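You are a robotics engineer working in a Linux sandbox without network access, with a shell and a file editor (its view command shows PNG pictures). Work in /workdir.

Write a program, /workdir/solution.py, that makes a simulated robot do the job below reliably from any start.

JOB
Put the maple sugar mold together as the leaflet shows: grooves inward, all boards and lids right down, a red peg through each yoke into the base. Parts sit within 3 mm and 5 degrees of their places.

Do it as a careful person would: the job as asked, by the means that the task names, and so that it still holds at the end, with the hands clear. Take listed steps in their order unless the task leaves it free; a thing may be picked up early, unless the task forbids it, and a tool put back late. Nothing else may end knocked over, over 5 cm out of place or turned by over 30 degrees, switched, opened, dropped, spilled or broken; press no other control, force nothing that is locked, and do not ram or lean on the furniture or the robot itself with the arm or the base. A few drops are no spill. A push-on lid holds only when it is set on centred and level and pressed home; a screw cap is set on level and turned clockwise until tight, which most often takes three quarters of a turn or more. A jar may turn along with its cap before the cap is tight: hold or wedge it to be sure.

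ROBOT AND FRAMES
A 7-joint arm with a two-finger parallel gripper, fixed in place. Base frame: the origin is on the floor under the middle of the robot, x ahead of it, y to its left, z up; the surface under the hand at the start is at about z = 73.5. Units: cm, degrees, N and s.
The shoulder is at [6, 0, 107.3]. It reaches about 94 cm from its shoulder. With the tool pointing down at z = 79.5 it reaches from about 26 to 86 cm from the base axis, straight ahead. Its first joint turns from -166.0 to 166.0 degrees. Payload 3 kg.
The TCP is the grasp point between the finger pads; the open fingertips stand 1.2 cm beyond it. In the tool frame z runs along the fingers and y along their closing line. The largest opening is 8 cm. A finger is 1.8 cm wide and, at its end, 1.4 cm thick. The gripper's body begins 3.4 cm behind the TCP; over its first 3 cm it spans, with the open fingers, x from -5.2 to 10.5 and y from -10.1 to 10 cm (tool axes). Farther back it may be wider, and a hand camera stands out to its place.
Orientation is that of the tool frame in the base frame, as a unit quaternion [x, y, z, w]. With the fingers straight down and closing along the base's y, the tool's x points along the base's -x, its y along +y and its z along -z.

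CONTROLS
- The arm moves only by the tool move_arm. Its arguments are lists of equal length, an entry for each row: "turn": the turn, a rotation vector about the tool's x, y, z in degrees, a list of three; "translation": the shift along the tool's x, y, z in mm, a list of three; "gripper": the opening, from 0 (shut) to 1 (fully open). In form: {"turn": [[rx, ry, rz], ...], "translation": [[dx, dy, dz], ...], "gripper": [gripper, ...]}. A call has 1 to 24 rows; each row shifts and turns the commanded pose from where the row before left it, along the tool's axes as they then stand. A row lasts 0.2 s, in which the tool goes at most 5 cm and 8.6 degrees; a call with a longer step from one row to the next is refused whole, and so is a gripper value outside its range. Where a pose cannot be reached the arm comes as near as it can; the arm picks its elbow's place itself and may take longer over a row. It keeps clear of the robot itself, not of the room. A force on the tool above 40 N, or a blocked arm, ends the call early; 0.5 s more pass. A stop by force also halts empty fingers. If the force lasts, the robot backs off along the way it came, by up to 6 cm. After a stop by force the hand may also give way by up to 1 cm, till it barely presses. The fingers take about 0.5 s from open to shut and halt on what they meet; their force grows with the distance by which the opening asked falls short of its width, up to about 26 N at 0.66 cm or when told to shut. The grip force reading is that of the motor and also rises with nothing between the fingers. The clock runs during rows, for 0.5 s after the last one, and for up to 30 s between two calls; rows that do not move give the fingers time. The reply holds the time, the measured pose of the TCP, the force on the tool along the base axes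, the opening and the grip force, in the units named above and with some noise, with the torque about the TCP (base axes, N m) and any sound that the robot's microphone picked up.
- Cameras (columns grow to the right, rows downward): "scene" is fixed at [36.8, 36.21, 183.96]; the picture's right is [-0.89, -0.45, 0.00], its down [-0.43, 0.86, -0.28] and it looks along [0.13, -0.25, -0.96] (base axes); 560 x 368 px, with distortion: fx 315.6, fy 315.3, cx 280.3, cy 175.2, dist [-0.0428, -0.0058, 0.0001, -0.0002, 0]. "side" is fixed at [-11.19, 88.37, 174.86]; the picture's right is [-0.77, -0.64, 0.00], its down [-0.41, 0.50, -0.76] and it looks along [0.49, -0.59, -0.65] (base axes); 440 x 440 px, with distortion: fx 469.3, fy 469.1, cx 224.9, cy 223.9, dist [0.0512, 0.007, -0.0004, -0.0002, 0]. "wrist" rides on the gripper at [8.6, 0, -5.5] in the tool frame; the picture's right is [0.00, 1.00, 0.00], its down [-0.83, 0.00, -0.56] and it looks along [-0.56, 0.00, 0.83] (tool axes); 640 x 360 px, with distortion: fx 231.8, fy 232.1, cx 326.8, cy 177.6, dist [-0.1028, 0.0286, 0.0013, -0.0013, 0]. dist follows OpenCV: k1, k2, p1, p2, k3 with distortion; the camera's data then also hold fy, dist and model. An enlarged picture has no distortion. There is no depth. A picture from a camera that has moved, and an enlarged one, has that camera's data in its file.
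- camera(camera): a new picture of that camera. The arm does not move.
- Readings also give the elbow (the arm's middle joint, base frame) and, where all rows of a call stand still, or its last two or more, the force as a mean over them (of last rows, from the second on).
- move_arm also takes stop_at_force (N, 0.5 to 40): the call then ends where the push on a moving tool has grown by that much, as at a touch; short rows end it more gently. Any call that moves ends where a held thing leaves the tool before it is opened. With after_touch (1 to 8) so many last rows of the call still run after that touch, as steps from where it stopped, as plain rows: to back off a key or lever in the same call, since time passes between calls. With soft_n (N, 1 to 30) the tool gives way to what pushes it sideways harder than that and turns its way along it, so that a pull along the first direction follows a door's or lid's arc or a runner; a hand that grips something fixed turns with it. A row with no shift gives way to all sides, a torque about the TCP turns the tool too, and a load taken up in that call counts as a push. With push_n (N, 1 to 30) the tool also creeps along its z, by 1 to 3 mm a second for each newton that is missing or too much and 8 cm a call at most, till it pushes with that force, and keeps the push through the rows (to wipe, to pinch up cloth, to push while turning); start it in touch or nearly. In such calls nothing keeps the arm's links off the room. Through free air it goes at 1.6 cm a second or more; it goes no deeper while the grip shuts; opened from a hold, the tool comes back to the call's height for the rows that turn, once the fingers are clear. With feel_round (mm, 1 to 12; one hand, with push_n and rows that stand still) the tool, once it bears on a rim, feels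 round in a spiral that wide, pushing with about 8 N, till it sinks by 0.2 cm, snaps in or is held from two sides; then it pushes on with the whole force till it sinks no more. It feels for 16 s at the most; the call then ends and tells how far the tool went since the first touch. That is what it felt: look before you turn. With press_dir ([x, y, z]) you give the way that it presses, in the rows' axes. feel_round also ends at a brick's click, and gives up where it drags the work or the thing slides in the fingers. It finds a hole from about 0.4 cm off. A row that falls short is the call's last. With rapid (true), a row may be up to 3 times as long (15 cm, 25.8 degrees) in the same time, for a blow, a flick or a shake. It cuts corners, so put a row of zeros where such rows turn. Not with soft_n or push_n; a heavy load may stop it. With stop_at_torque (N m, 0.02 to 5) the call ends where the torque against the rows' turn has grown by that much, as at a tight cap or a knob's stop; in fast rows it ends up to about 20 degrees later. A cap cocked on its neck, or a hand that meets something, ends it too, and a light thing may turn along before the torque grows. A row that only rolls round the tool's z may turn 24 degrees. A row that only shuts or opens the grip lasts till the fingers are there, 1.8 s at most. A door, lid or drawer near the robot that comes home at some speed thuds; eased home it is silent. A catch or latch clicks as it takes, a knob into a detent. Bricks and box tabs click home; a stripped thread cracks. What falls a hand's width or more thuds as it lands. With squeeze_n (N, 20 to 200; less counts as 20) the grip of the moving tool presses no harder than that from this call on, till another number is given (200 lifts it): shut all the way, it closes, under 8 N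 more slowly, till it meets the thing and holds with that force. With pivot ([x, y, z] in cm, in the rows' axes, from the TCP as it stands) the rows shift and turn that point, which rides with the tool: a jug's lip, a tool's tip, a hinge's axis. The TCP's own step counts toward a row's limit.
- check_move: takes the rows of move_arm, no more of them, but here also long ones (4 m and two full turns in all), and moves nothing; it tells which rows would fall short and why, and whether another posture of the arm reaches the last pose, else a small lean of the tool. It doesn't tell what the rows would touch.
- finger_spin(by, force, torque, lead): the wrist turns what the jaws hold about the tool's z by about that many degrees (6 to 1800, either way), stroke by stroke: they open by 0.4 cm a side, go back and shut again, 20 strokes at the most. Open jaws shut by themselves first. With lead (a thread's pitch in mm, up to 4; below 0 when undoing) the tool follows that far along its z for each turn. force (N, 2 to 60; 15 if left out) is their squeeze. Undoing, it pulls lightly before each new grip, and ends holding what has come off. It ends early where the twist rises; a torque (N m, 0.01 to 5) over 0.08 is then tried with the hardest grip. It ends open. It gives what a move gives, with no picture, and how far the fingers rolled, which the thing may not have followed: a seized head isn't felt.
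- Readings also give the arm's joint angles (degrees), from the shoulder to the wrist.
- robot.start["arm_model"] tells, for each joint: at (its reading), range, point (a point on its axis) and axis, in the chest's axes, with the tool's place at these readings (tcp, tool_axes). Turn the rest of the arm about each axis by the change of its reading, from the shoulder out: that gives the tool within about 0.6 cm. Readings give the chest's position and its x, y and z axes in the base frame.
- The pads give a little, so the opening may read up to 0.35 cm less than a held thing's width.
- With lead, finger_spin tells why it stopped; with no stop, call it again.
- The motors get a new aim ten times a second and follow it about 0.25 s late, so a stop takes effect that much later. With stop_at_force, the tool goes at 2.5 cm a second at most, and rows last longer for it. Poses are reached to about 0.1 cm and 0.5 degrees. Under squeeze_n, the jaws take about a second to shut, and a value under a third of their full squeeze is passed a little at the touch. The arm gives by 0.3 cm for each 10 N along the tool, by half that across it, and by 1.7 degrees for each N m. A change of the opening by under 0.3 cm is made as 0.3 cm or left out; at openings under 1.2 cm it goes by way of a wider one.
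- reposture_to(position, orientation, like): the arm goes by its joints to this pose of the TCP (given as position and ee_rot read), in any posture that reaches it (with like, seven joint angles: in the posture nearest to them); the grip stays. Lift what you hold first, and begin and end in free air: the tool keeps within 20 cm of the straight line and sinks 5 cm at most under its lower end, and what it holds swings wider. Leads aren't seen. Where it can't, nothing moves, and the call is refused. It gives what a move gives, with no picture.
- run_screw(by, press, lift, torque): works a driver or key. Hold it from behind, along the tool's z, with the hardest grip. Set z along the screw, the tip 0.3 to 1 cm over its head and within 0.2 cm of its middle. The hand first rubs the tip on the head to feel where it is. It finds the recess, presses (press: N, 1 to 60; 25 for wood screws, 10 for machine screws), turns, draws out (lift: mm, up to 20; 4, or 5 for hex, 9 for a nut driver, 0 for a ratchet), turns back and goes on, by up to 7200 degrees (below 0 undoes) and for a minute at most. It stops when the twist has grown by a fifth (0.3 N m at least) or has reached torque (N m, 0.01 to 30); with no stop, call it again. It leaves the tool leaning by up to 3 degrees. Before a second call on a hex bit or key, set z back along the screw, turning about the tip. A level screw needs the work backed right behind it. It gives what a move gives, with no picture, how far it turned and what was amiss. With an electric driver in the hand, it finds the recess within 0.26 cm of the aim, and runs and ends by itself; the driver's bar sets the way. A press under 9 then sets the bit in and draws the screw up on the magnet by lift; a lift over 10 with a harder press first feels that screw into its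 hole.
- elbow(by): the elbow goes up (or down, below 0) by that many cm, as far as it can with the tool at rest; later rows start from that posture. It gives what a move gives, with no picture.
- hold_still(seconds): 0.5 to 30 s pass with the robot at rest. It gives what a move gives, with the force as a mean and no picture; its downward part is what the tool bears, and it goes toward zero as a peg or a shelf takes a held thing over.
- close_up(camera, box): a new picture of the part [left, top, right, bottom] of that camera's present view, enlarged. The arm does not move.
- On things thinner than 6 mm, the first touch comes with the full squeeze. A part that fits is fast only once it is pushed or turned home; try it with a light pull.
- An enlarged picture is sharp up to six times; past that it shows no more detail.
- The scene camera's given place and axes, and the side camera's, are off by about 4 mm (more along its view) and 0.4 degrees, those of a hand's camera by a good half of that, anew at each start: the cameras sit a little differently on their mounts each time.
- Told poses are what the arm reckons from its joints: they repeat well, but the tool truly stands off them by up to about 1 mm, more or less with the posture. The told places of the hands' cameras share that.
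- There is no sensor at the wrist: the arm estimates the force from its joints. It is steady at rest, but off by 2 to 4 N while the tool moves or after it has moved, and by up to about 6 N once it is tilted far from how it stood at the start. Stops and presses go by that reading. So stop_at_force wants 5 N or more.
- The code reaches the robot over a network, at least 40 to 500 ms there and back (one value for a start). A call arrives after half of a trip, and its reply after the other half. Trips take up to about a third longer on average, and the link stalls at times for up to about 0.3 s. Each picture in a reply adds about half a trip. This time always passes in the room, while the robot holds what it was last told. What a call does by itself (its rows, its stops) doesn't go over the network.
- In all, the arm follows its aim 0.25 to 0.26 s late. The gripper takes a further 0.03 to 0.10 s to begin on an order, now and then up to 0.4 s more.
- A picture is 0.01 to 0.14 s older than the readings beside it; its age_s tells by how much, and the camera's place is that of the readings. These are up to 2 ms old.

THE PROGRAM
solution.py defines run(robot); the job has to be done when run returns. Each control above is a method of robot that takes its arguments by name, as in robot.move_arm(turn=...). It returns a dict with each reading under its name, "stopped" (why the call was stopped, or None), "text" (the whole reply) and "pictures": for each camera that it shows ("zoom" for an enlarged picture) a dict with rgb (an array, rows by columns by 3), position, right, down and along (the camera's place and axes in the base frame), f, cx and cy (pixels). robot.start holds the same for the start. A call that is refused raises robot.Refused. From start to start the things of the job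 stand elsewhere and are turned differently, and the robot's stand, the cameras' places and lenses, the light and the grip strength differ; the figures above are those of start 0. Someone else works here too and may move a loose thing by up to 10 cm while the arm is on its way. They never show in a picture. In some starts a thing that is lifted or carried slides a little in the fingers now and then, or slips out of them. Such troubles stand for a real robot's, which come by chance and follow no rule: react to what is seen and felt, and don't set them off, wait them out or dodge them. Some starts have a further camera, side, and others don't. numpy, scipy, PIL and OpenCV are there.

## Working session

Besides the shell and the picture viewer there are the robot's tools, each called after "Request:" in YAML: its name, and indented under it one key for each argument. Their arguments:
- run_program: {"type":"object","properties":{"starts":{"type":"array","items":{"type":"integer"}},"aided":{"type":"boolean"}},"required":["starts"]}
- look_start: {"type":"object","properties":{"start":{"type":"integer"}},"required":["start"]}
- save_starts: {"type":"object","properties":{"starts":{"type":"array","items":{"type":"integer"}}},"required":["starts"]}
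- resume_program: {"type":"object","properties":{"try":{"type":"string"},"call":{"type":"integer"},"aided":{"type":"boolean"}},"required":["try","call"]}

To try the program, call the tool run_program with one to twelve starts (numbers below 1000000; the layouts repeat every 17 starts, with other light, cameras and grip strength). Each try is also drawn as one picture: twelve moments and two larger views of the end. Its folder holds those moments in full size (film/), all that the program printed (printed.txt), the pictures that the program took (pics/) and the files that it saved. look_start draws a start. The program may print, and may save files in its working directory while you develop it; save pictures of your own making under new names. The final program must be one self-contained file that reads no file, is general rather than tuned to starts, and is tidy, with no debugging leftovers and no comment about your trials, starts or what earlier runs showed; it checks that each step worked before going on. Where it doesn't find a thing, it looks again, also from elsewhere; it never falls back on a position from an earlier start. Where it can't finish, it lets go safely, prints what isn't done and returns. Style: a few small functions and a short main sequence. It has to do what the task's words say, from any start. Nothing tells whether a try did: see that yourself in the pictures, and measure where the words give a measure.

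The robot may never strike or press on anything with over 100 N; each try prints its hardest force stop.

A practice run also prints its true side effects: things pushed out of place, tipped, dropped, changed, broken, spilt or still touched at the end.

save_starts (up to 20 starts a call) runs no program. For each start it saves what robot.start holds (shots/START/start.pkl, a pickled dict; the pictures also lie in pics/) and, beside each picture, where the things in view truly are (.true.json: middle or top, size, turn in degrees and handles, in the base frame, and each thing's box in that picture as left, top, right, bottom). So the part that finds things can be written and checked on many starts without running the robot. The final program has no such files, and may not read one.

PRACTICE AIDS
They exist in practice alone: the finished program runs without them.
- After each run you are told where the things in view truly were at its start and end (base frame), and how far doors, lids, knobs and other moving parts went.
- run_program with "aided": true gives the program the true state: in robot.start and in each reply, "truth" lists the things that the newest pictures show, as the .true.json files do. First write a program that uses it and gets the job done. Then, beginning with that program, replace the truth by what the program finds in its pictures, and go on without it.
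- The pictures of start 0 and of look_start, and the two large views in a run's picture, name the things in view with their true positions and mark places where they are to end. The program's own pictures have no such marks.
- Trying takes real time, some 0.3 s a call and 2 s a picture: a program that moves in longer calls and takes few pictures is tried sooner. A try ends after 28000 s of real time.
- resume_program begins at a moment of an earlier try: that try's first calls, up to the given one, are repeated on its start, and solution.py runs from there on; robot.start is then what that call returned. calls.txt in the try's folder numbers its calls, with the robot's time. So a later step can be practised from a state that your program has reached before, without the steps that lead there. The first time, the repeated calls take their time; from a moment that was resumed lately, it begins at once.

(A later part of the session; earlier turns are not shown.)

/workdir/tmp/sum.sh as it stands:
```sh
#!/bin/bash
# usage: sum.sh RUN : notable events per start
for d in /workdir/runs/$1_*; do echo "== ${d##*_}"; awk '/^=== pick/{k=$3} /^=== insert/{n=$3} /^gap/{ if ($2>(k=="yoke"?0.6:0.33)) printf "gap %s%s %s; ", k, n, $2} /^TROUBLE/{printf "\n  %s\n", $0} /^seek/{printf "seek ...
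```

Request:
run_program:
  starts: [331,327,340,341,342,343]

```text
start 331: the program ran to its end; ended at 1192 s after 618 calls; force stops 0; side effects: none; picture: runs/056_start331/film.png
truly, at the start (base frame, cm): sugar mold base middle [35.5, 49.8, 74.7], turned 90.0 degrees; grooved side board middle [22.8, 81.5, 76.9], turned -37.0 degrees; grooved side board middle [19.5, 77.2, 76.9], turned 143.0 degrees; cross board middle [7.1, 71.8, 76.5], turned -70.0 degrees; cross board middle [8.6, 67.9, 76.5], turned -70.0 degrees; cross board middle [10.0, 63.9, 76.5], turned -70.0 degrees; cross board middle [11.4, 60.0, 76.5], turned -70.0 degrees; cross board middle [12.9, 56.0, 76.5], turned -70.0 degrees; dark yoke middle [43.3, 26.8, 75.1], turned 112.0 degrees; red peg middle [68.0, 27.5, 78.4], turned -77.0 degrees; dark yoke middle [47.8, 20.3, 75.1], turned -63.0 degrees; red peg middle [72.9, 28.6, 78.4], turned -77.0 degrees; press lid middle [53.5, 37.0, 75.3], turned -33.0 degrees; press lid middle [61.5, 34.3, 75.3], turned -54.0 degrees; press lid middle [66.8, 48.3, 75.3], turned -59.0 degrees; press lid middle [73.9, 39.7, 75.3], turned -40.0 degrees
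truly, at the end (base frame, cm): sugar mold base middle [35.4, 49.7, 74.7], turned 90.0 degrees; grooved side board middle [38.6, 49.7, 77.9], turned -90.0 degrees; grooved side board middle [32.2, 49.8, 77.9], turned 90.0 degrees; cross board middle [35.4, 60.2, 78.3], turned -91.0 degrees; cross board middle [35.4, 55.0, 78.3], turned -90.0 degrees; cross board middle [35.4, 49.7, 78.3], turned -90.0 degrees; cross board middle [35.3, 44.6, 78.3], turned -90.0 degrees; cross board middle [35.3, 39.4, 78.3], turned -90.0 degrees; dark yoke middle [35.4, 37.3, 79.7], turned -90.0 degrees; red peg middle [35.4, 62.0, 79.1], turned -60.0 degrees; dark yoke middle [35.4, 62.1, 79.7], turned 90.0 degrees; red peg middle [35.4, 37.3, 79.1], turned -48.0 degrees; press lid middle [35.4, 52.3, 81.7], turned -91.0 degrees; press lid middle [35.3, 47.2, 81.7], turned -91.0 degrees; press lid middle [35.4, 42.0, 81.7], turned -90.0 degrees; press lid middle [35.5, 57.6, 81.7], turned 89.0 degrees
934 13 the lid fell out of the fingers
996 13 the lid is not where it was
done 15 [] 1192.4

start 327: the program ran to its end; ended at 1011 s after 525 calls; force stops 0; side effects: none; picture: runs/056_start327/film.png
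truly, at the start (base frame, cm): sugar mold base middle [56.1, 22.1, 74.7], turned 32.0 degrees; grooved side board middle [70.5, 56.6, 76.9], turned -78.0 degrees; grooved side board middle [65.2, 55.5, 76.9], turned 102.0 degrees; cross board middle [54.8, 59.1, 76.5], turned -97.0 degrees; cross board middle [54.3, 54.9, 76.5], turned -97.0 degrees; cross board middle [53.8, 50.7, 76.5], turned -97.0 degrees; cross board middle [53.3, 46.5, 76.5], turned -97.0 degrees; cross board middle [52.8, 42.4, 76.5], turned -97.0 degrees; dark yoke middle [46.3, 3.3, 75.1], turned -107.0 degrees; red peg middle [46.5, -20.6, 78.4], turned -99.0 degrees; dark yoke middle [48.0, -6.6, 75.1], turned -158.0 degrees; red peg middle [51.4, -21.5, 78.4], turned -99.0 degrees; press lid middle [62.4, -2.4, 75.3], turned -102.0 degrees; press lid middle [58.8, -11.5, 75.3], turned -109.0 degrees; press lid middle [71.3, -2.0, 75.3], turned -84.0 degrees; press lid middle [77.1, -11.3, 75.3], turned -117.0 degrees
truly, at the end (base frame, cm): sugar mold base middle [55.9, 22.0, 74.7], turned 32.0 degrees; grooved side board middle [57.6, 19.4, 77.9], turned -148.0 degrees; grooved side board middle [54.3, 24.6, 77.9], turned 32.0 degrees; cross board middle [64.8, 27.5, 78.3], turned -147.0 degrees; cross board middle [60.4, 24.7, 78.3], turned -147.0 degrees; cross board middle [55.9, 22.0, 78.3], turned -147.0 degrees; cross board middle [51.5, 19.3, 78.3], turned -148.0 degrees; cross board middle [47.1, 16.5, 78.3], turned -147.0 degrees; dark yoke middle [45.4, 15.5, 79.7], turned -148.0 degrees; red peg middle [45.4, 15.5, 79.1], turned -58.0 degrees; dark yoke middle [66.5, 28.4, 79.7], turned -148.0 degrees; red peg middle [66.5, 28.5, 79.1], turned -48.0 degrees; press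 lid middle [58.2, 23.4, 81.7], turned -148.0 degrees; press lid middle [62.6, 26.2, 81.7], turned -148.0 degrees; press lid middle [49.4, 17.9, 81.7], turned 32.0 degrees; press lid middle [53.7, 20.7, 81.7], turned -148.0 degrees
done 15 [] 1010.7

start 340: the program ran to its end; ended at 993 s after 543 calls; force stops 0; side effects: none; picture: runs/056_start340/film.png
truly, at the start (base frame, cm): sugar mold base middle [63.4, 6.3, 74.7], turned 119.0 degrees; grooved side board middle [73.2, 41.0, 76.9], turned -97.0 degrees; grooved side board middle [67.9, 41.7, 76.9], turned 83.0 degrees; cross board middle [54.4, 46.2, 76.5], turned -101.0 degrees; cross board middle [53.5, 42.1, 76.5], turned -101.0 degrees; cross board middle [52.7, 38.0, 76.5], turned -101.0 degrees; cross board middle [51.9, 33.9, 76.5], turned -101.0 degrees; cross board middle [51.1, 29.7, 76.5], turned -101.0 degrees; dark yoke middle [48.7, -14.7, 75.1], turned -63.0 degrees; red peg middle [50.5, -33.3, 78.4], turned -119.0 degrees; dark yoke middle [56.1, -24.2, 75.1], turned -49.0 degrees; red peg middle [54.9, -35.7, 78.4], turned -119.0 degrees; press lid middle [67.5, -16.7, 75.3], turned -88.0 degrees; press lid middle [67.4, -28.1, 75.3], turned -91.0 degrees; press lid middle [81.8, -16.8, 75.3], turned -75.0 degrees; press lid middle [79.4, -28.9, 75.3], turned -57.0 degrees
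truly, at the end (base frame, cm): sugar mold base middle [63.5, 6.3, 74.7], turned 119.0 degrees; grooved side board middle [66.3, 7.9, 77.9], turned -61.0 degrees; grooved side board middle [60.8, 4.8, 77.9], turned 119.0 degrees; cross board middle [68.7, -2.7, 78.3], turned 119.0 degrees; cross board middle [66.2, 1.8, 78.3], turned 119.0 degrees; cross board middle [63.6, 6.3, 78.3], turned 119.0 degrees; cross board middle [61.1, 10.9, 78.3], turned 120.0 degrees; cross board middle [58.5, 15.4, 78.3], turned -60.0 degrees; dark yoke middle [69.6, -4.5, 79.7], turned -61.0 degrees; red peg middle [57.5, 17.1, 79.1], turned -31.0 degrees; dark yoke middle [57.5, 17.1, 79.7], turned -61.0 degrees; red peg middle [69.6, -4.5, 79.1], turned -61.0 degrees; press lid middle [59.8, 13.2, 81.7], turned -61.0 degrees; press lid middle [65.0, 4.0, 81.7], turned -61.0 degrees; press lid middle [62.4, 8.5, 81.7], turned -60.0 degrees; press lid middle [67.5, -0.5, 81.7], turned -61.0 degrees
done 15 [] 993.4

start 341: the program ran to its end; ended at 4324 s after 1762 calls; force stops 0; side effects: mould yoke2 on the floor; picture: runs/056_start341/film.png
truly, at the start (base frame, cm): sugar mold base middle [60.7, 9.2, 74.7], turned 22.0 degrees; grooved side board middle [75.6, 39.9, 76.9], turned -78.0 degrees; grooved side board middle [70.3, 38.7, 76.9], turned 102.0 degrees; cross board middle [58.3, 41.2, 76.5], turned -83.0 degrees; cross board middle [58.8, 37.1, 76.5], turned -83.0 degrees; cross board middle [59.2, 32.9, 76.5], turned -83.0 degrees; cross board middle [59.7, 28.7, 76.5], turned -83.0 degrees; cross board middle [60.2, 24.5, 76.5], turned -83.0 degrees; dark yoke middle [55.3, -6.7, 75.1], turned -117.0 degrees; red peg middle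 [53.8, -26.9, 78.4], turned -68.0 degrees; dark yoke middle [49.3, -18.9, 75.1], turned -85.0 degrees; red peg middle [58.5, -25.0, 78.4], turned -68.0 degrees; press lid middle [68.1, -13.3, 75.3], turned -82.0 degrees; press lid middle [68.2, -22.0, 75.3], turned -90.0 degrees; press lid middle [76.7, -9.2, 75.3], turned -101.0 degrees; press lid middle [79.5, -22.2, 75.3], turned -53.0 degrees
truly, at the end (base frame, cm): sugar mold base middle [60.6, 9.0, 74.7], turned 22.0 degrees; grooved side board middle [61.8, 6.1, 77.9], turned -158.0 degrees; grooved side board middle [59.5, 12.0, 77.9], turned 22.0 degrees; cross board middle [50.9, 5.2, 78.3], turned 22.0 degrees; cross board middle [55.8, 7.2, 78.3], turned 22.0 degrees; cross board middle [60.6, 9.1, 78.3], turned 22.0 degrees; cross board middle [65.4, 11.0, 78.3], turned 22.0 degrees; cross board middle [70.2, 12.9, 78.3], turned 22.0 degrees; dark yoke middle [72.2, 13.5, 79.7], turned 22.0 degrees; red peg middle [53.8, -26.9, 78.4], turned -68.0 degrees; dark yoke middle [33.1, -12.0, 0.8], turned -142.0 degrees; red peg middle [58.5, -25.0, 78.4], turned -68.0 degrees; press lid middle [68.1, -13.3, 75.3], turned -82.0 degrees; press lid middle [68.2, -22.0, 75.3], turned -90.0 degrees; press lid middle [76.7, -9.2, 75.3], turned -101.0 degrees; press lid middle [79.5, -22.2, 75.3], turned -53.0 degrees
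593 8 the yoke fell out of the fingers
755 8 no yoke can be got at
842 8 it found no way there; nothing moved
953 8 no yoke can be got at
1110 8 no yoke can be got at
1260 8 no yoke can be got at
1399 8 no yoke can be got at
1562 8 no yoke can be got at
1696 8 no yoke can be got at
1833 8 no yoke can be got at
1998 8 no yoke can be got at
2109 8 no yoke can be got at
2243 8 no yoke can be got at
2377 8 no yoke can be got at
2512 8 no yoke can be got at
2649 8 no yoke can be got at
2782 8 no yoke can be got at
2924 8 no yoke can be got at
3028 8 no yoke can be got at
3190 8 no yoke can be got at
3317 8 no yoke can be got at
3457 8 no yoke can be got at
3595 8 no yoke can be got at
3752 8 no yoke can be got at
3864 8 no yoke can be got at
4029 8 no yoke can be got at
4179 8 no yoke can be got at
4317 8 no yoke can be got at
done 8 [] 4323.5

start 342: the program ran to its end; ended at 1026 s after 535 calls; force stops 0; side effects: none; picture: runs/056_start342/film.png
truly, at the start (base frame, cm): sugar mold base middle [62.2, 18.8, 74.7], turned -159.0 degrees; grooved side board middle [74.4, 55.3, 76.9], turned -69.0 degrees; grooved side board middle [69.3, 53.4, 76.9], turned 111.0 degrees; cross board middle [51.6, 52.1, 76.5], turned -90.0 degrees; cross board middle [51.6, 47.9, 76.5], turned -90.0 degrees; cross board middle [51.6, 43.7, 76.5], turned -90.0 degrees; cross board middle [51.6, 39.5, 76.5], turned -90.0 degrees; cross board middle [51.6, 35.3, 76.5], turned -90.0 degrees; dark yoke middle [49.3, -5.3, 75.1], turned -77.0 degrees; red peg middle [52.2, -24.3, 78.4], turned -60.0 degrees; dark yoke middle [49.6, -12.9, 75.1], turned -119.0 degrees; red peg middle [56.5, -21.7, 78.4], turned -60.0 degrees; press lid middle [69.1, 0.6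, 75.3], turned -91.0 degrees; press lid middle [67.7, -7.7, 75.3], turned -115.0 degrees; press lid middle [79.5, -8.5, 75.3], turned -81.0 degrees; press lid middle [74.4, -18.1, 75.3], turned 81.0 degrees
truly, at the end (base frame, cm): sugar mold base middle [62.0, 18.7, 74.7], turned -159.0 degrees; grooved side board middle [63.2, 15.8, 77.9], turned -159.0 degrees; grooved side board middle [60.9, 21.6, 77.9], turned 21.0 degrees; cross board middle [66.9, 20.7, 78.3], turned -159.0 degrees; cross board middle [57.2, 16.9, 78.3], turned -159.0 degrees; cross board middle [52.4, 15.0, 78.3], turned 21.0 degrees; cross board middle [62.1, 18.8, 78.3], turned 21.0 degrees; cross board middle [71.8, 22.6, 78.3], turned 22.0 degrees; dark yoke middle [50.5, 14.1, 79.7], turned 21.0 degrees; red peg middle [50.4, 14.1, 79.1], turned -38.0 degrees; dark yoke middle [73.5, 23.2, 79.7], turned 21.0 degrees; red peg middle [73.5, 23.1, 79.1], turned -38.0 degrees; press lid middle [64.4, 19.7, 81.7], turned -158.0 degrees; press lid middle [54.8, 15.8, 81.7], turned -159.0 degrees; press lid middle [69.4, 21.6, 81.7], turned 22.0 degrees; press lid middle [59.7, 17.7, 81.7], turned -159.0 degrees
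done 15 [] 1026.1

start 343: the program ran to its end; ended at 995 s after 524 calls; force stops 0; side effects: none; picture: runs/056_start343/film.png
truly, at the start (base frame, cm): sugar mold base middle [53.9, -26.1, 74.7], turned 126.0 degrees; grooved side board middle [84.5, -16.2, 76.9], turned -137.0 degrees; grooved side board middle [80.7, -12.3, 76.9], turned 43.0 degrees; cross board middle [69.3, 5.3, 76.5], turned -142.0 degrees; cross board middle [65.9, 2.7, 76.5], turned -142.0 degrees; cross board middle [62.6, 0.1, 76.5], turned -142.0 degrees; cross board middle [59.3, -2.5, 76.5], turned -142.0 degrees; cross board middle [56.0, -5.1, 76.5], turned -142.0 degrees; dark yoke middle [29.3, -27.8, 75.1], turned 128.0 degrees; red peg middle [20.4, -44.9, 78.4], turned -116.0 degrees; dark yoke middle [25.0, -37.0, 75.1], turned -146.0 degrees; red peg middle [24.9, -47.0, 78.4], turned -116.0 degrees; press lid middle [38.8, -37.1, 75.3], turned -161.0 degrees; press lid middle [38.4, -51.6, 75.3], turned -130.0 degrees; press lid middle [47.9, -49.8, 75.3], turned -153.0 degrees; press lid middle [50.1, -60.7, 75.3], turned 0.0 degrees
truly, at the end (base frame, cm): sugar mold base middle [53.9, -26.3, 74.7], turned 126.0 degrees; grooved side board middle [51.4, -28.2, 77.9], turned 126.0 degrees; grooved side board middle [56.5, -24.5, 77.9], turned -54.0 degrees; cross board middle [51.0, -22.1, 78.3], turned 127.0 degrees; cross board middle [54.0, -26.3, 78.3], turned 126.0 degrees; cross board middle [57.0, -30.5, 78.3], turned 126.0 degrees; cross board middle [60.2, -34.8, 78.3], turned 126.0 degrees; cross board middle [47.9, -17.9, 78.3], turned 126.0 degrees; dark yoke middle [46.6, -16.3, 79.7], turned 126.0 degrees; red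 peg middle [46.6, -16.3, 79.1], turned -84.0 degrees; dark yoke middle [61.2, -36.3, 79.7], turned -54.0 degrees; red peg middle [61.2, -36.3, 79.1], turned -84.0 degrees; press lid middle [49.4, -20.0, 81.7], turned -54.0 degrees; press lid middle [52.4, -24.2, 81.7], turned -54.0 degrees; press lid middle [55.5, -28.4, 81.7], turned -54.0 degrees; press lid middle [58.5, -32.5, 81.7], turned -54.0 degrees
done 15 [] 994.5
```

```bash
cd /workdir; bash tmp/sum.sh 056 | cut -c1-200 | head -70; grep -n -A14 "=== pick yoke" runs/056_start341/log.txt | head -70
```

```text
== start327
gap yoke7 0.72; gap yoke7 0.74; 
== start331
gap yoke8 0.68; gap peg9 6.59; gap peg9 6.42; gap peg9 6.44; 
  TROUBLE the lid fell out of the fingers 934.80

  TROUBLE the lid is not where it was 996.30
gap lid14 0.71; 
== start340
gap yoke7 0.68; 
== start341
gap yoke7 0.64; gap yoke7 0.63; gap yoke7 0.70; gap yoke7 0.66; gap yoke7 0.69; 
  TROUBLE the yoke fell out of the fingers 593.90
seek yoke 12; seek yoke 6; seek yoke 6; seek yoke 6; 
  TROUBLE no yoke can be got at 755.80
seek yoke 12; seek yoke 6; 
  TROUBLE it found no way there; nothing moved 842.40
seek yoke 12; seek yoke 6; 
  TROUBLE no yoke can be got at 953.30
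seek yoke 12; seek yoke 6; seek yoke 6; seek yoke 6; 
  TROUBLE no yoke can be got at 1110.80
seek yoke 12; seek yoke 6; seek yoke 6; seek yoke 6; 
  TROUBLE no yoke can be got at 1260.50
seek yoke 12; seek yoke 6; seek yoke 6; 
  TROUBLE no yoke can be got at 1399.40
seek yoke 12; seek yoke 6; seek yoke 6; seek yoke 6; 
  TROUBLE no yoke can be got at 1562.20
seek yoke 12; seek yoke 6; seek yoke 6; 
  TROUBLE no yoke can be got at 1696.10
seek yoke 12; seek yoke 6; seek yoke 6; 
  TROUBLE no yoke can be got at 1833.00
seek yoke 12; seek yoke 6; seek yoke 6; seek yoke 6; 
  TROUBLE no yoke can be got at 1998.50
seek yoke 12; seek yoke 6; 
  TROUBLE no yoke can be got at 2109.80
seek yoke 12; seek yoke 6; seek yoke 6; 
  TROUBLE no yoke can be got at 2243.90
seek yoke 12; seek yoke 6; seek yoke 6; 
  TROUBLE no yoke can be got at 2377.80
seek yoke 12; seek yoke 6; seek yoke 6; 
  TROUBLE no yoke can be got at 2512.50
seek yoke 12; seek yoke 6; seek yoke 6; 
  TROUBLE no yoke can be got at 2649.30
seek yoke 12; seek yoke 6; seek yoke 6; 
  TROUBLE no yoke can be got at 2782.00
seek yoke 12; seek yoke 6; seek yoke 6; seek yoke 6; 
  TROUBLE no yoke can be got at 2924.80
seek yoke 12; seek yoke 6; 
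  TROUBLE no yoke can be got at 3028.30
seek yoke 12; seek yoke 6; seek yoke 6; seek yoke 6; 
  TROUBLE no yoke can be got at 3190.70
seek yoke 12; seek yoke 6; seek yoke 6; 
  TROUBLE no yoke can be got at 3317.60
seek yoke 12; seek yoke 6; seek yoke 6; 
  TROUBLE no yoke can be got at 3457.90
seek yoke 12; seek yoke 6; seek yoke 6; 
  TROUBLE no yoke can be got at 3595.40
seek yoke 12; seek yoke 6; seek yoke 6; seek yoke 6; 
  TROUBLE no yoke can be got at 3752.80
seek yoke 12; seek yoke 6; 
  TROUBLE no yoke can be got at 3864.20
seek yoke 12; seek yoke 6; seek yoke 6; seek yoke 6; 
  TROUBLE no yoke can be got at 4029.90
seek yoke 12; seek yoke 6; seek yoke 6; seek yoke 6; 
  TROUBLE no yoke can be got at 4179.70
seek yoke 12; seek yoke 6; seek yoke 6; 
  TROUBLE no yoke can be got at 4317.40

== start342

206:=== pick yoke [ 55.24 -6.78 73.5 0. -0. -27.45] grip [ 2. 0. 3.4 0. -0. 0. ] 0.00 1.60 4.00 [-18.87 -0. -0. ] 461.10
207-confirm yoke 0.92 188 [ 0.17 0.09 -0.08 0. 0.04 0.35] #30
208-settle 0 [[-0.3, -0.1]]
209-grip 1.53 24.40 [-0.8, -0.4, -0.5]
210-=== insert 7 477.40
211-hold 0.94 162 [ 0.01 0.02 0.02 0.2 0.04 -0.31] 1.53 #31
212-confirm base 0.74 884 [-0.02 0.04 0.04 0.48 0.01 -0.2 ] #32
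213-part 0 0.87 194 [-0.05 -0.02 -0.02 0.17 0. 0.01]
214-part 1 0.73 128 [-0. -0.02 -0.01 -0.04 0. 0.03]
215-settle 2 [[-0.3, -0.1], [-0.1, 0.0]]
216-enter [[39.4, -0.5, 23.4], [-38.6, -0.3, 23.6]] [1.3, 1.5, -1.0]
217-STOP stopped in row 11: the force on the tool chang [-0.2, 2.9, 1.5] [71.47, 15.55, 82.24] 496.00
218-gap 0.64 [[38.9, -0.8, 6.3], [-39.1, -0.5, 6.5]] [-0.2, 2.9, 1.5] [-0.39, 0.14, 0.05]
219-=== insert 7 497.80
220-hold 0.86 170 [-0. 0.01 0.01 0.07 0.01 -0.02] 1.53 #33
--
266:=== pick yoke [ 49.23 -19.04 73.5 -0. -0. -174.77] grip [ 2. 0. 3.4 0. -0. 180. ] 0.00 1.60 4.00 [30.22 0. -0. ] 578.40
267-confirm yoke 0.88 243 [ 0.14 0.17 -0.06 -0.05 0.03 -0.45] #44
268-settle 0 [[-0.1, -0.6]]
269-grip 1.53 24.10 [0.3, 0.6, -1.5]
270-=== insert 8 592.40
271-STOP stopped in row 6: the held thing left the tool [0.0, 0.5, -0.7] [47.34, -18.94, 89.44] 593.90
272-TROUBLE the yoke fell out of the fingers 593.90
273-confirm base 0.86 5467 [-0.03 -0.15 0.03 -0.06 0.07 -0.04]
274-confirm side board rack 0.83 1354 [ 0.01 -0.03 -0.01 -0.02 0.04 0.12]
275-confirm cross board rack 0.85 1738 [-0.02 -0.01 -0. -0.07 0.01 -0. ]
276-confirm peg block 0.84 818 [ 0. 0.04 0.06 -0.09 -0. 0.1 ]
277-confirm leaflet 0.89 501 [-0.03 -0.05 0.04 0.03 -0. 0.02]
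278-confirm lid 0.91 736 [-0.03 0. 0. -0.02 -0.01 0.44]
279-confirm lid 0.87 748 [-0.03 -0.01 0. -0. -0.02 -0.41]
280-confirm lid 0.88 762 [-0.05 -0.01 0.02 -0.01 -0.01 0.15]
```

View /workdir/runs/056_start341/film.png

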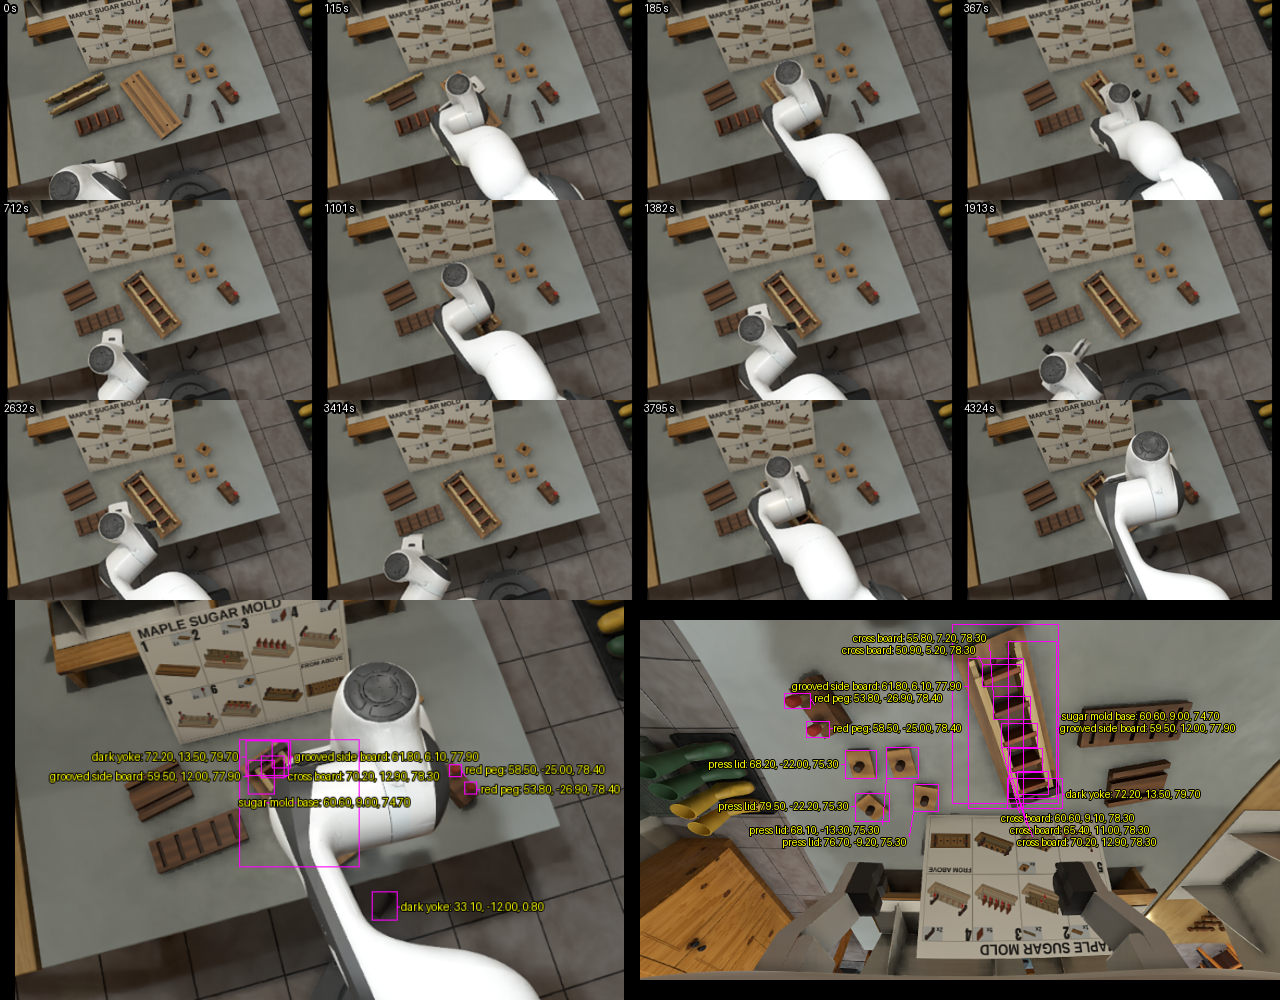

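```bash
cd /workdir; cat src/p6_arm.py
```

```text
# ---------------------------------------------------------------- the arm

SHOULDER = np.array([6.0, 0.0, 107.3])
TRAVEL_LEVEL = TABLE + 11.5


class Trouble(Exception):
    """A step did not work; what follows has to look afresh."""


def azimuth(place):
    return heading(place[:3] - SHOULDER)


def posture(tool):
    """The hand's spin, sideways lean and inward lean, counted from the arm's direction."""
    tool = turn(z=-azimuth(tool[:, 3])) @ tool
    axis = np.cross(tool[:3, 2], UP)
    lean = unit(axis) * np.degrees(np.arctan2(norm(axis), -tool[2, 2]))
    return wrap(heading(-(turn(*-lean) @ tool)[:, 0]) - 45) + 45, lean[0], lean[1]


def posed(place, spin, sideways, inward):
    return shift(*place) @ turn(z=azimuth(place)) @ turn(sideways, inward) @ turn(z=spin) @ DOWN


def stretch_and_fold(tool):
    """How far the arm has to reach from the shoulder to its wrist, and how far the wrist is then bent."""
    hand = apply(tool, (0, 0, -20.7)) - SHOULDER
    along, aside = hand @ tool[:3, 2], norm(np.cross(hand, tool[:3, 2])) - 8.8
    stretch = np.hypot(along, aside)
    forearm = np.arccos(min(1, (stretch ** 2 + 39.3 ** 2 - 32.7 ** 2) / (2 * 39.3 * stretch)))
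    return stretch, np.degrees(np.arctan2(aside, along) - forearm) - 12


def reachable(tool):
    (spin, sideways, inward), (stretch, fold) = posture(tool), stretch_and_fold(tool)
    return 30 < stretch < 71.3 and fold < 115 and abs(spin - 45) + 0.8 * abs(sideways) < 147 \
        and inward > -48 and tool[2, 2] < 0.05 and backed(tool, 22)[2, 3] > TABLE + 11


def strain(tool):
    """How awkward a pose is for the arm."""
    (spin, sideways, inward), (stretch, fold) = posture(tool), stretch_and_fold(tool)
    return ((spin - 45) / 240) ** 2 + (sideways ** 2 + inward ** 2) / 28 ** 2 \
        + max(0, 40 - stretch) ** 2 / 40 + max(0, fold - 95) ** 2 / 200 + min(0, fold) ** 2 / 300


def backed(tool, distance):
    return tool @ shift(z=-distance)


def route(start, goal, level, berth):
    """Five lists of poses: back by berth, up to level, across, down, and ahead by berth to goal.

    The wrist is not wound past its stop; the wider the berth, the more the hand straightens up at the top.
    """
    ends = [np.r_[pose[:3, 3], posture(pose)] for pose in (start, backed(start, berth), backed(goal, berth), goal)]
    tops = [np.r_[end[:2], max(end[2], level), end[3], end[4:] * (1 - berth / 20)] for end in ends[1:3]]
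    corners = ends[:2] + tops + ends[2:]
    for a, b in zip(corners, corners[1:]):
        swing = abs(b[3] - a[3]) + abs(azimuth(b) - azimuth(a)) + norm(b[4:] - a[4:])
        shares = np.linspace(0, 1, int(np.ceil(max(norm(b[:3] - a[:3]) / 3, swing / 7) * 1.2 - 1e-6)) + 1)[1:]
        yield [posed(at[:3], *at[3:]) for at in a + np.outer(shares + np.sin(np.pi * shares / 2) ** 2, b - a) / 2]


class Arm:
    """The robot's arm; load is the part in its fingers, with a pose in the tool frame."""

    def __init__(self, robot):
        self.robot, self.mount, self.skew, self.gripper, self.load = robot, MOUNT, STILL, 1.0, None
        self.read(robot.start)

    def read(self, reply):
        self.stopped, self.opening, self.joints = reply["stopped"], reply["grip_width"], reply["joint angles"]
        self.told = frame(Rotation.from_quat(reply["ee_rot"]).as_matrix(), reply["position"]); self.reply = reply

    @property
    def pose(self):
        return self.told @ self.skew

    @property
    def pressing(self):
        """The options for a move that presses lightly downward."""
        return dict(push_n=8, press_dir=(-self.pose[2, :3]).tolist())

    def solids(self, tool):
        return hand_at(tool, self.opening) + ([(self.load.kind.shape, tool @ self.load.pose)] if self.load else [])

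    def follow(self, poses, rest=0, **options):
        """Go through these poses, a row each. True if nothing stopped the arm."""
        rows = [six_of(inv(a) @ b) for a, b in zip([self.pose, *poses], poses)] + [np.zeros(6)] * rest
        for first in range(0, len(rows), 24):
            part = np.array(rows[first:first + 24])
            self.read(self.robot.move_arm(turn=part[:, 3:].tolist(), translation=(10 * part[:, :3]).tolist(),
                                          gripper=[self.gripper] * len(part), **options))
            if self.stopped: LOG('STOP', self.stopped[:46], self.reply["wrist_force"], self.reply['position'], self.reply['clock'])
            if self.load and self.opening < 0.3:
                name, self.load = self.load.kind.name, None
                raise Trouble(f"the {name} fell out of the fingers")
            if self.stopped:
                return False
        return True

    def move(self, goal, stride=2.0, **options):
        """A straight move with rows of at most stride."""
        way = six_of(inv(self.pose) @ goal)
        count = int(max(norm(way[:3]) / stride, norm(way[3:]) / min(7, 4 * stride))) + 1
        return self.follow([self.pose @ step(way * (i + 1) / count) for i in range(count)], **options)

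    def approach(self, goal):
        """A slow straight move among the things, which ends at a touch."""
        if not self.move(goal, 0.5, stop_at_force=12):
            raise Trouble("something is in the way")

    def snags(self, legs, obstacles):
        """How bad a route is: it should cross over high, touch nothing and stay within reach."""
        back, up, across, down, ahead = legs
        high = [solid for tool in (back + up)[-1:] + across for solid in self.solids(tool)]
        if high and (lowest(high) < TRAVEL_LEVEL or collides(high, obstacles, 1.4)):
            return np.inf
        return sum(5 * collides(self.solids(tool), obstacles, 0.1) for tool in (back + up)[1:] + down + ahead) \
            + sum(stretch > 71.6 or fold > 120 for stretch, fold in map(stretch_and_fold, sum(legs, [])))

    def plan(self, goal, obstacles):
        """The poses of the lowest route to goal that is clear, else of the least bad one."""
        berths = (0, 6, 12) if max(self.pose[2, 2], goal[2, 2]) < -0.75 else (6, 12)
        least, best = np.inf, None
        for rise, berth in sorted(itertools.product(np.arange(0, 40, 1.5), berths), key=lambda w: w[0] + 2 * w[1]):
            legs = list(route(self.pose, goal, TRAVEL_LEVEL + rise, berth))
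            snags = self.snags(legs, obstacles)
            if snags < least or least == np.inf:
                least, best = snags, legs
            if least == 0:
                break
        if least >= 1 or berth: LOG('route', least, rise, berth, [len(l) for l in best])
        return sum(best, [])

    def travel(self, goal, obstacles):
        """Go to goal, round the obstacles."""
        if abs(self.joints[2]) > 75 and not self.load:
            LOG('untangle', self.joints)
            self.untangle()
        if not self.follow(self.plan(goal, obstacles), rest=1):
            raise Trouble("the arm was stopped on its way")
        miss = six_of(inv(self.pose) @ goal)
        if norm(miss[:3]) > 1.5 or norm(miss[3:]) > 6:
            LOG('miss', miss, posture(goal), self.reply['joint angles'])
            self.untangle()
            raise Trouble("the arm fell short")

    def untangle(self):
        """Rise and take up the arm's usual posture."""
        self.move(raised(self.pose, max(0, SHOULDER[2] - self.pose[2, 3])), 4)
        angle = azimuth(self.pose[:, 3])
        home = posed(SHOULDER + 48 * turn(z=angle)[:3, 0], 0, 0, 0)
        self.read(self.robot.reposture_to(position=home[:3, 3].tolist(), like=[angle, 0, 0, 115, 0, 65, 0],
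                                          orientation=Rotation.from_matrix(home[:3, :3]).as_quat().tolist()))

    def settle(self, goal, marks, tolerance):
        """Nudge the sticking joints until the marks (points in the tool frame) lie under or over their goals."""
        for _ in range(9):
            errors = apply(goal, marks) - apply(self.pose, marks)
            if norm(errors[:, :2], axis=1).max() < tolerance and abs(errors[:, 2].mean()) < 0.1:
                break
            twist = six_of(goal @ inv(self.pose))[3:]
            twist = np.where(abs(twist) > 0.17, twist, 0)
            middle = apply(self.pose, marks.mean(0))
            gain = 1.0 if norm(errors.mean(0)) > 0.15 else 0.6
            nudge = shift(*middle + gain * errors.mean(0)) @ turn(*gain * twist) @ shift(*-middle)
            if not self.move(nudge @ self.pose, stop_at_force=12):
                break
        LOG('settle', _, (errors[:, :2] * 10).round(1).tolist())

    def set_opening(self, opening):
        self.gripper = float(np.clip(opening / 8, 0, 1))
        self.follow([], rest=3)

    def look(self, points=None):
        """A picture from the wrist, enlarged around these points."""
        self.read(self.robot.hold_still(seconds=0.5))
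        low, high = np.array([0, 0]), np.array([640, 360])
        if points is not None:
            seen = apply(inv(self.pose @ self.mount), points)
            pixels = np.clip((327, 178) + 232 * seen[:, :2] / np.maximum(seen[:, 2:], 0.1), low, high)
            half = np.array([16, 9]) * np.clip(max((np.ptp(pixels, axis=0) / 2 + 10) / (16, 9)), 5, 20)
            middle = np.clip((pixels.min(0) + pixels.max(0)) / 2, low + half, high - half)
            low, high = middle - half, middle + half
        reply = self.robot.close_up(camera="wrist", box=[int(v) for v in (*low, *high)])
        view = View(reply["pictures"]["zoom"], self.mount)
        view.hand, self.skew = self.solids(view.tool), frame((inv(self.told) @ view.tool)[:3, :3], 0)
        return view
```

```bash
cd /workdir; diff tmp/src_051/p8_job.py src/p8_job.py; for d in runs/056_* runs/055_*; do echo $d; awk '/^=== pick/{k=$3; g=$0} /^gap/{ if (k=="yoke") {split(g,a,"grip"); print "  ", $2, substr(a[2],1,50)}}' $d/log.txt; done; ls runs/056_start341; cat src/p7_scene.py
```

```text
23c23
<     offsets = {SIDE: (0, 2.6, 5.2, 7.8, 10.4), YOKE: (0, 2, 3.5)}.get(kind, (0,))
---
>     offsets = {SIDE: (0, 2.6, 5.2, 7.8, 10.4), YOKE: (0, 2, 3.5, 5.1)}.get(kind, (0,))
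124c124
<         for _ in range(5):
---
>         for _ in range(15):
128c128
<                 costs[norm(places - place, axis=1) < 7] = np.inf
---
>                 costs[norm(places - place, axis=1) < 5] = np.inf
209,210c209,213
<     """The arguments of a pick and of a set-down that leave a part at most so many turns from upright."""
<     tried, plans = [], []
---
>     """The arguments of a pick and of a set-down that leave a part at most so many turns from upright.
> 
>     A part is put down the same way up only where it is then easier to get at.
>     """
>     tried, plans, now = [], [], {part: effort(scene, part, part.pose, seats) for part in parts}
217c220,221
<                 if (later := effort(scene, part, rest, seats)) < 60:
---
>                 later = effort(scene, part, rest, seats)
>                 if later < min(60, now[part] - 1 if rest[2, :3] @ part.pose[2, :3] > 0.99 else 60):
552c556
<         """Lower the held part into its seat. True if it went right down."""
---
>         """Lower the held part into its seat. True if it went right down; a yoke, till a finger meets the boards."""
568d571
<         last = 0.5 if kind is YOKE else -0.45
570c573
<             arm.move(raised(arm.pose, last - (arm.pose @ load.pose - target)[2, 3]), 0.2, stop_at_force=7)
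---
>             arm.move(raised(arm.pose, -0.45 - (arm.pose @ load.pose - target)[2, 3]), 0.2, stop_at_force=7)
574c577
<             if gap < (0.72 if kind is YOKE else 0.33):
---
>             if gap < (0.6 if kind is YOKE else 0.33):
runs/056_start327
   0.72  [ 0. 0. 3.4 0. -0. 180. ] 0.00 1.60 4.00 [121.06 
   0.74  [ 0. 0. 3.4 0. -0. 180. ] 0.00 1.60 4.00 [121.06 
   0.17  [ 0. 0. 3.4 0. -0. 180. ] 0.00 1.60 4.00 [121.06 
   0.35  [-3.5 0. 3.48 0. -8. 0. ] 0.00 1.60 4.00 [159.89 
runs/056_start331
   0.68  [ 0. 0. 3.4 0. -0. 180. ] 0.00 1.60 4.00 [ 1.31 0
   0.39  [ 0. 0. 3.4 0. -0. 180. ] 0.00 1.60 4.00 [ 1.31 0
   0.31  [ 0. 0. 3.4 0. -0. 180. ] -5.00 1.60 4.00 [-12.85
runs/056_start340
   0.68  [ 0. 0. 3.4 0. -0. 0. ] 0.00 1.60 4.00 [46.49 0. 
   0.39  [ 0. 0. 3.4 0. -0. 0. ] 0.00 1.60 4.00 [46.49 0. 
   0.34  [ 2. 0. 3.4 0. -0. 0. ] 0.00 1.60 4.00 [65.16 0. 
runs/056_start341
   0.64  [ 2. 0. 3.4 0. -0. 0. ] 0.00 1.60 4.00 [-18.87 -0
   0.63  [ 2. 0. 3.4 0. -0. 0. ] 0.00 1.60 4.00 [-18.87 -0
   0.70  [ 2. 0. 3.4 0. -0. 0. ] 0.00 1.60 4.00 [-18.87 -0
   0.66  [ 2. 0. 3.4 0. -0. 0. ] 0.00 1.60 4.00 [-18.87 -0
   0.69  [ 2. 0. 3.4 0. -0. 0. ] 0.00 1.60 4.00 [-18.87 -0
   0.41  [ 2. 0. 3.4 0. -0. 0. ] 0.00 1.60 4.00 [-18.87 -0
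runs/056_start342
   0.32  [ 0. 0. 3.4 0. -0. 180. ] 0.00 1.60 4.00 [-11.79 
   0.32  [ 0. 0. 3.4 0. -0. 0. ] 0.00 1.60 4.00 [19.44 0. 
runs/056_start343
   0.47  [ 2. 0. 3.48 -12.56 0. 179.56] 0.00 1.60 4.00 [ 7
   0.43  [ 0. 0. 3.48 -12.56 0. 179.56] -5.00 1.60 4.00 [8
runs/055_start327
   -0.04  [-5.1 0. 3.4 0. -0. 0. ] 0.00 1.60 2.90 [101.06 4
calls.txt
film
film.png
log.txt
overlays.pkl
pics
printed.txt
snaps.pkl
solution.py

# ---------------------------------------------------------------- what stands where

LOOSE = np.array([0.35, 0.35, 0.05, 0.1, 0.1, 2.0])
NUDGED = np.array([0.25, 0.25, 0.06, 0.15, 0.15, 0.8])
SEATED = np.array([0.2, 0.2, 0.2, 1.2, 1.2, 1.2])
PLAIN, SEEN, HALF_HIDDEN = 0.7, 0.5, 0.22
FACES_UP = (STILL, turn(x=180), turn(y=90), turn(y=-90), turn(x=90), turn(x=-90))


def resting(shape, rotation):
    """The shape's pose with this rotation, its middle over the origin and its lowest corner at zero."""
    pose = rotation @ shift(*-shape.middle)
    return raised(pose, -lowest([(shape, pose)]))


@functools.cache
def tumbles(shape):
    """Stances of a fallen part: resting on the table, or tilted any way and perhaps on top of something."""
    hull = ConvexHull(shape.points)
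    a, b, c = shape.points[hull.simplices].transpose(1, 0, 2)
    areas = norm(np.cross(b - a, c - a), axis=1)
    faces = RANDOM.choice(hull.equations[:, :3], 500, p=areas / areas.sum())
    normals = np.r_[faces, unit(RANDOM.normal(size=(500, 3)))]
    tilts = np.degrees(np.arccos(-normals[:, 2:].clip(-1, 1)))
    rotations = turns(unit(np.cross(UP, normals) + 1e-6 * (1 - UP)) * tilts)
    return [raised(resting(shape, rotation), max(0, RANDOM.uniform(-9, 7))) for rotation in rotations]


def flipped(shape, pose):
    """The pose and its half turns about each of the shape's axes."""
    return [pose @ shift(*shape.middle) @ turn(*axis) @ shift(*-shape.middle) for axis in 180 * np.eye(4, 3)]


def righted(kind, pose):
    """Of the poses that are all the same to a part, the one that is best to grip."""
    if kind is CROSS and pose[2, 2] < 0:
        return flipped(kind.shape, pose)[0]
    return pose @ turn(z=heading(pose[2])) if kind is PEG and pose[2, 2] < 0.99 else pose


def toppled(shape, pose):
    """The pose turned onto the nearest face, about its lowest edge."""
    face = max(FACES_UP, key=lambda f: f[2, :3] @ pose[2, :3])
    level = frame(Rotation.align_vectors([UP], [pose[:3, :3] @ face[2, :3]])[0].as_matrix(), 0) @ pose
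    heights = apply(pose, shape.corners)[:, 2]
    edge = shape.corners[heights < heights.min() + 0.5].mean(0)
    return shift(*apply(pose, edge) - apply(level, edge)) @ level


def levelled(kind, pose, slack=0.25):
    """A measured pose, made level and set on the table where it nearly is so."""
    level = toppled(kind.shape, pose)
    level = shift(*apply(pose, kind.shape.middle) - apply(level, kind.shape.middle)) @ level
    if apart(kind.shape, level, pose) > 0.25:
        return pose
    gap = lowest([(kind.shape, level)]) - TABLE
    return raised(level, -gap) if gap < slack else level


class Scene:
    """The things that are known to be on the table, and those that have yet to be found."""

    def __init__(self):
        self.base = Thing(BASE, STILL)
        self.things, self.absent = [], [self.base, *[Thing(k, STILL, range(len(k.seats))) for k in FIXTURES]]
        self.views, self.failed, self.missed = [], [], []
        self.tint = self.room = self.beyond = None

    def members(self):
        return [member for thing in self.things for member in thing.members()]

    def solids(self, *but):
        return [(member.kind.shape, member.pose) for member in self.members() if member not in but]

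    def spare(self, kind):
        return [m for m in self.members() if m.kind is kind and m not in self.base.members()]

    def lacks(self, kind, load):
        return sum(thing.kind is kind for thing in self.members() + [load] * bool(load)) < kind.count

    def doubt(self, tool):
        """A cost for trying again with the tool where a try has failed."""
        return 3 * sum(apart(BODY, tool, failed) < 4 for failed in self.failed)

    def open_seats(self):
        """The empty seats of the leaflet's first step that is not complete."""
        empty = [seat for seat in range(len(BASE.seats)) if seat not in self.base.parts]
        return [seat for seat in empty if BASE.seats[seat][0] is BASE.seats[empty[0]][0]]

    def remove(self, part):
        self.things = [thing for thing in self.things if thing is not part]
        for thing in self.things:
            thing.parts = {seat: other for seat, other in thing.parts.items() if other is not part}

    def confirm(self, thing, views, sigma, doubtful=()):
        """Fit a thing near where it was, with its parts, if possible without doubtful ones. Gives the support."""
        seats = tuple(sorted({*thing.parts} - {*doubtful}))
        others = self.solids(thing, *map(thing.parts.get, seats))
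        offsets = (0, -GROOVE_WIDTH, GROOVE_WIDTH) if thing.kind is SIDE else (0,)
        fit = max((Fit(views, thing.kind.filled(seats), thing.pose @ shift(x), sigma, others, shift(*thing.middle))
                   for x in offsets), key=lambda f: f.support)
        LOG('confirm', thing.kind.name, fit.support, fit.count, fit.moved); len(views) == 1 and DRAW(views[0], thing.whole, fit.pose, self.solids(*thing.members()))
        if fit.support > SEEN:
            thing.move_to(fit.pose)
        elif doubtful:
            return self.confirm(thing, views, sigma)
        return fit.support

    def find(self, thing, shape):
        """Search for a thing that stands on the table and has this shape. True if it is found."""
        search = Search(self.views, self.tint, shape, self.solids())
        merit, pose = search.ranked(search.candidates([thing.kind.stance], search.places(), ON_TABLE), ON_TABLE)[0]
        LOG('find', thing.kind.name, list(thing.parts), merit, six_of(pose))
        if merit > 0.4:
            thing.move_to(pose)
            self.things.append(thing)
        return merit > 0.4

    def check_rack(self, rack, load):
        """Which of the rack's seats hold a part."""
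        for seat, (kind, nominal) in enumerate(rack.kind.seats):
            if seat in rack.parts or self.lacks(kind, load):
                enough = HALF_HIDDEN if rack.parts.pop(seat, None) else PLAIN
                if self.confirm(Thing(kind, rack.pose @ nominal), self.views, SEATED * (1, 1, 0.3, 1, 1, 1)) > enough:
                    rack.parts[seat] = Thing(kind, rack.pose @ nominal)

    def refit(self, load):
        """Fit the known things to the views and search for those that have gone.

        Loose parts that are not seen are forgotten, unless a load may be hiding them.
        """
        unsure, self.absent = [(0, thing) for thing in self.absent], []
        for thing in list(self.things):
            support = self.confirm(thing, self.views, LOOSE)
            if thing.kind not in PARTS and support <= SEEN:
                self.remove(thing)
                unsure.append((support, thing))
            elif thing.kind in PARTS and support <= (SEEN if thing.upright else PLAIN) and not load:
                self.remove(thing)
        for support, thing in unsure:
            emptied = [thing.kind.shape] if thing.parts and thing is not self.base else []
            if not any(self.find(thing, shape) for shape in [thing.whole, *emptied]):
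                (self.things if support > HALF_HIDDEN else self.absent).append(thing)

    def update(self, views, load):
        """Bring everything up to date with new views of the whole table."""
        self.views, self.tint = views, table_tint(views)
        self.refit(load)
        for rack in self.things:
            if rack is not self.base:
                self.check_rack(rack, load)
        for part, place in itertools.product(self.members(), self.missed):
            if part.kind in PARTS and norm(part.middle - place) < 1:
                self.remove(part)
        self.missed = []
        for kind in (YOKE, LID):
            while self.lacks(kind, load) and self.find(Thing(kind, STILL), kind.shape):
                pass
        for thing in self.things:
            thing.move_to(levelled(thing.kind, thing.pose, 0.5))
        if self.things:
            self.chart()
        SNAP('survey', self, views)

    def sits_right(self, seat, views):
        """Whether the part in this seat of the base is right down, as far as the views show it."""
        part, nominal = self.base.parts[seat], self.base.pose @ BASE.seats[seat][1]
        fit = Fit(views, part.kind.shape, nominal, SEATED, self.solids(part), nominal @ shift(*part.kind.shape.middle))
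        LOG('sits', seat, fit.support, fit.count, fit.moved, apart(part.kind.shape, fit.pose, nominal)); DRAW(views[0], part.kind.shape, fit.pose, self.solids(part))
        return fit.count < 25 * len(views) or fit.support > 0.45 and apart(part.kind.shape, fit.pose, nominal) < 0.62

    def fallen(self, kind, views, hints):
        """The likeliest poses of a part that may lie any way, each with its merit, the best first."""
        search = Search(views, self.tint, kind.shape, self.solids())
        poses = search.candidates(tumbles(kind.shape), search.places(), TUMBLED)
        for rough in poses[:2]:
            nearby = apply(rough, kind.shape.middle) + 0.7 * RANDOM.normal(size=(500, 3))
            poses += search.candidates(tumbles(kind.shape), nearby, TUMBLED * 0.7)[:3]
        ranked = search.ranked(poses + hints, TUMBLED)
        flips = [flip for _, pose in ranked[:3] for flip in flipped(kind.shape, pose)]
        return sorted(search.ranked(flips, TUMBLED / 2) + ranked[3:], key=lambda verdict: -verdict[0])

    def whereabouts(self, kind, mishap, seats):
        """Poses and spreads at which to look for a lost part: where it seems to lie, where it was lost, in a seat."""
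        guesses = [(merit - norm(pose[:2, 3] - mishap) / 150, 6, pose)
                   for merit, pose in self.fallen(kind, self.views, [])]
        guesses.append((0.4, 12, shift(*mishap, TABLE) @ resting(kind.shape, STILL)))
        distinct = []
        for _, spread, pose in sorted(guesses, key=lambda guess: -guess[0]):
            if all(norm(apply(pose, kind.shape.middle) - apply(other, kind.shape.middle)) > 4 for other, _ in distinct):
                distinct.append((pose, spread))
        seated = Search(self.views, self.tint, kind.shape, self.solids()).ranked(seats, TUMBLED / 2)
        return distinct[:4] + [(pose, 6) for merit, pose in seated[:1] if merit > 0.3]

    def vacancies(self, kind):
        """The empty seats for this kind, in the base and in racks: the holder, the seat and its pose."""
        return [(thing, seat, thing.pose @ nominal)
                for thing in self.things for seat, (wanted, nominal) in enumerate(thing.kind.seats)
                if wanted is kind and seat not in thing.parts]

    def adopt(self, kind, pose):
        """Add a part that was found again: to the seat that it sits in, else as a loose one."""
        pose = levelled(kind, righted(kind, pose))
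        for holder, seat, nominal in self.vacancies(kind):
            if any(apart(kind.shape, pose @ same, nominal) < 0.5 for same in kind.same):
                holder.parts[seat] = Thing(kind, nominal)
                return
        self.things.append(Thing(kind, pose))

    def chart(self):
        """For each square cm: how far around it the table is bare, and how far it lies beyond all the things.

        Away from the things, only what adjoins them and looks like the table in every view counts as bare.
        """
        grid = table_grid(1)
        cells = np.concatenate([(thing.corners - grid[0, 0])[:, 1::-1] for thing in self.things]).astype(np.int32)
        amid = cv2.fillConvexPoly(np.zeros(grid.shape[:2], np.uint8), cv2.convexHull(cells), 1)
        beyond = ndimage.distance_transform_edt(amid == 0)
        shown = np.array([view.covers(view.pixels(grid)) for view in self.views])
        bare = shown & [abs(lookup(light_and_tint(view)[1], view.pixels(grid)) - self.tint) < 0.07
                        for view in self.views]
        plain = ndimage.binary_opening((bare == shown).all(0) & (shown.sum(0) > 1), iterations=3) & (beyond < 20)
        outer = ndimage.binary_erosion(ndimage.binary_propagation(plain & (beyond < 3), mask=plain), iterations=2)
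        self.room, self.beyond = ndimage.distance_transform_edt(bare.any(0) & (beyond < 3) | outer), beyond
```

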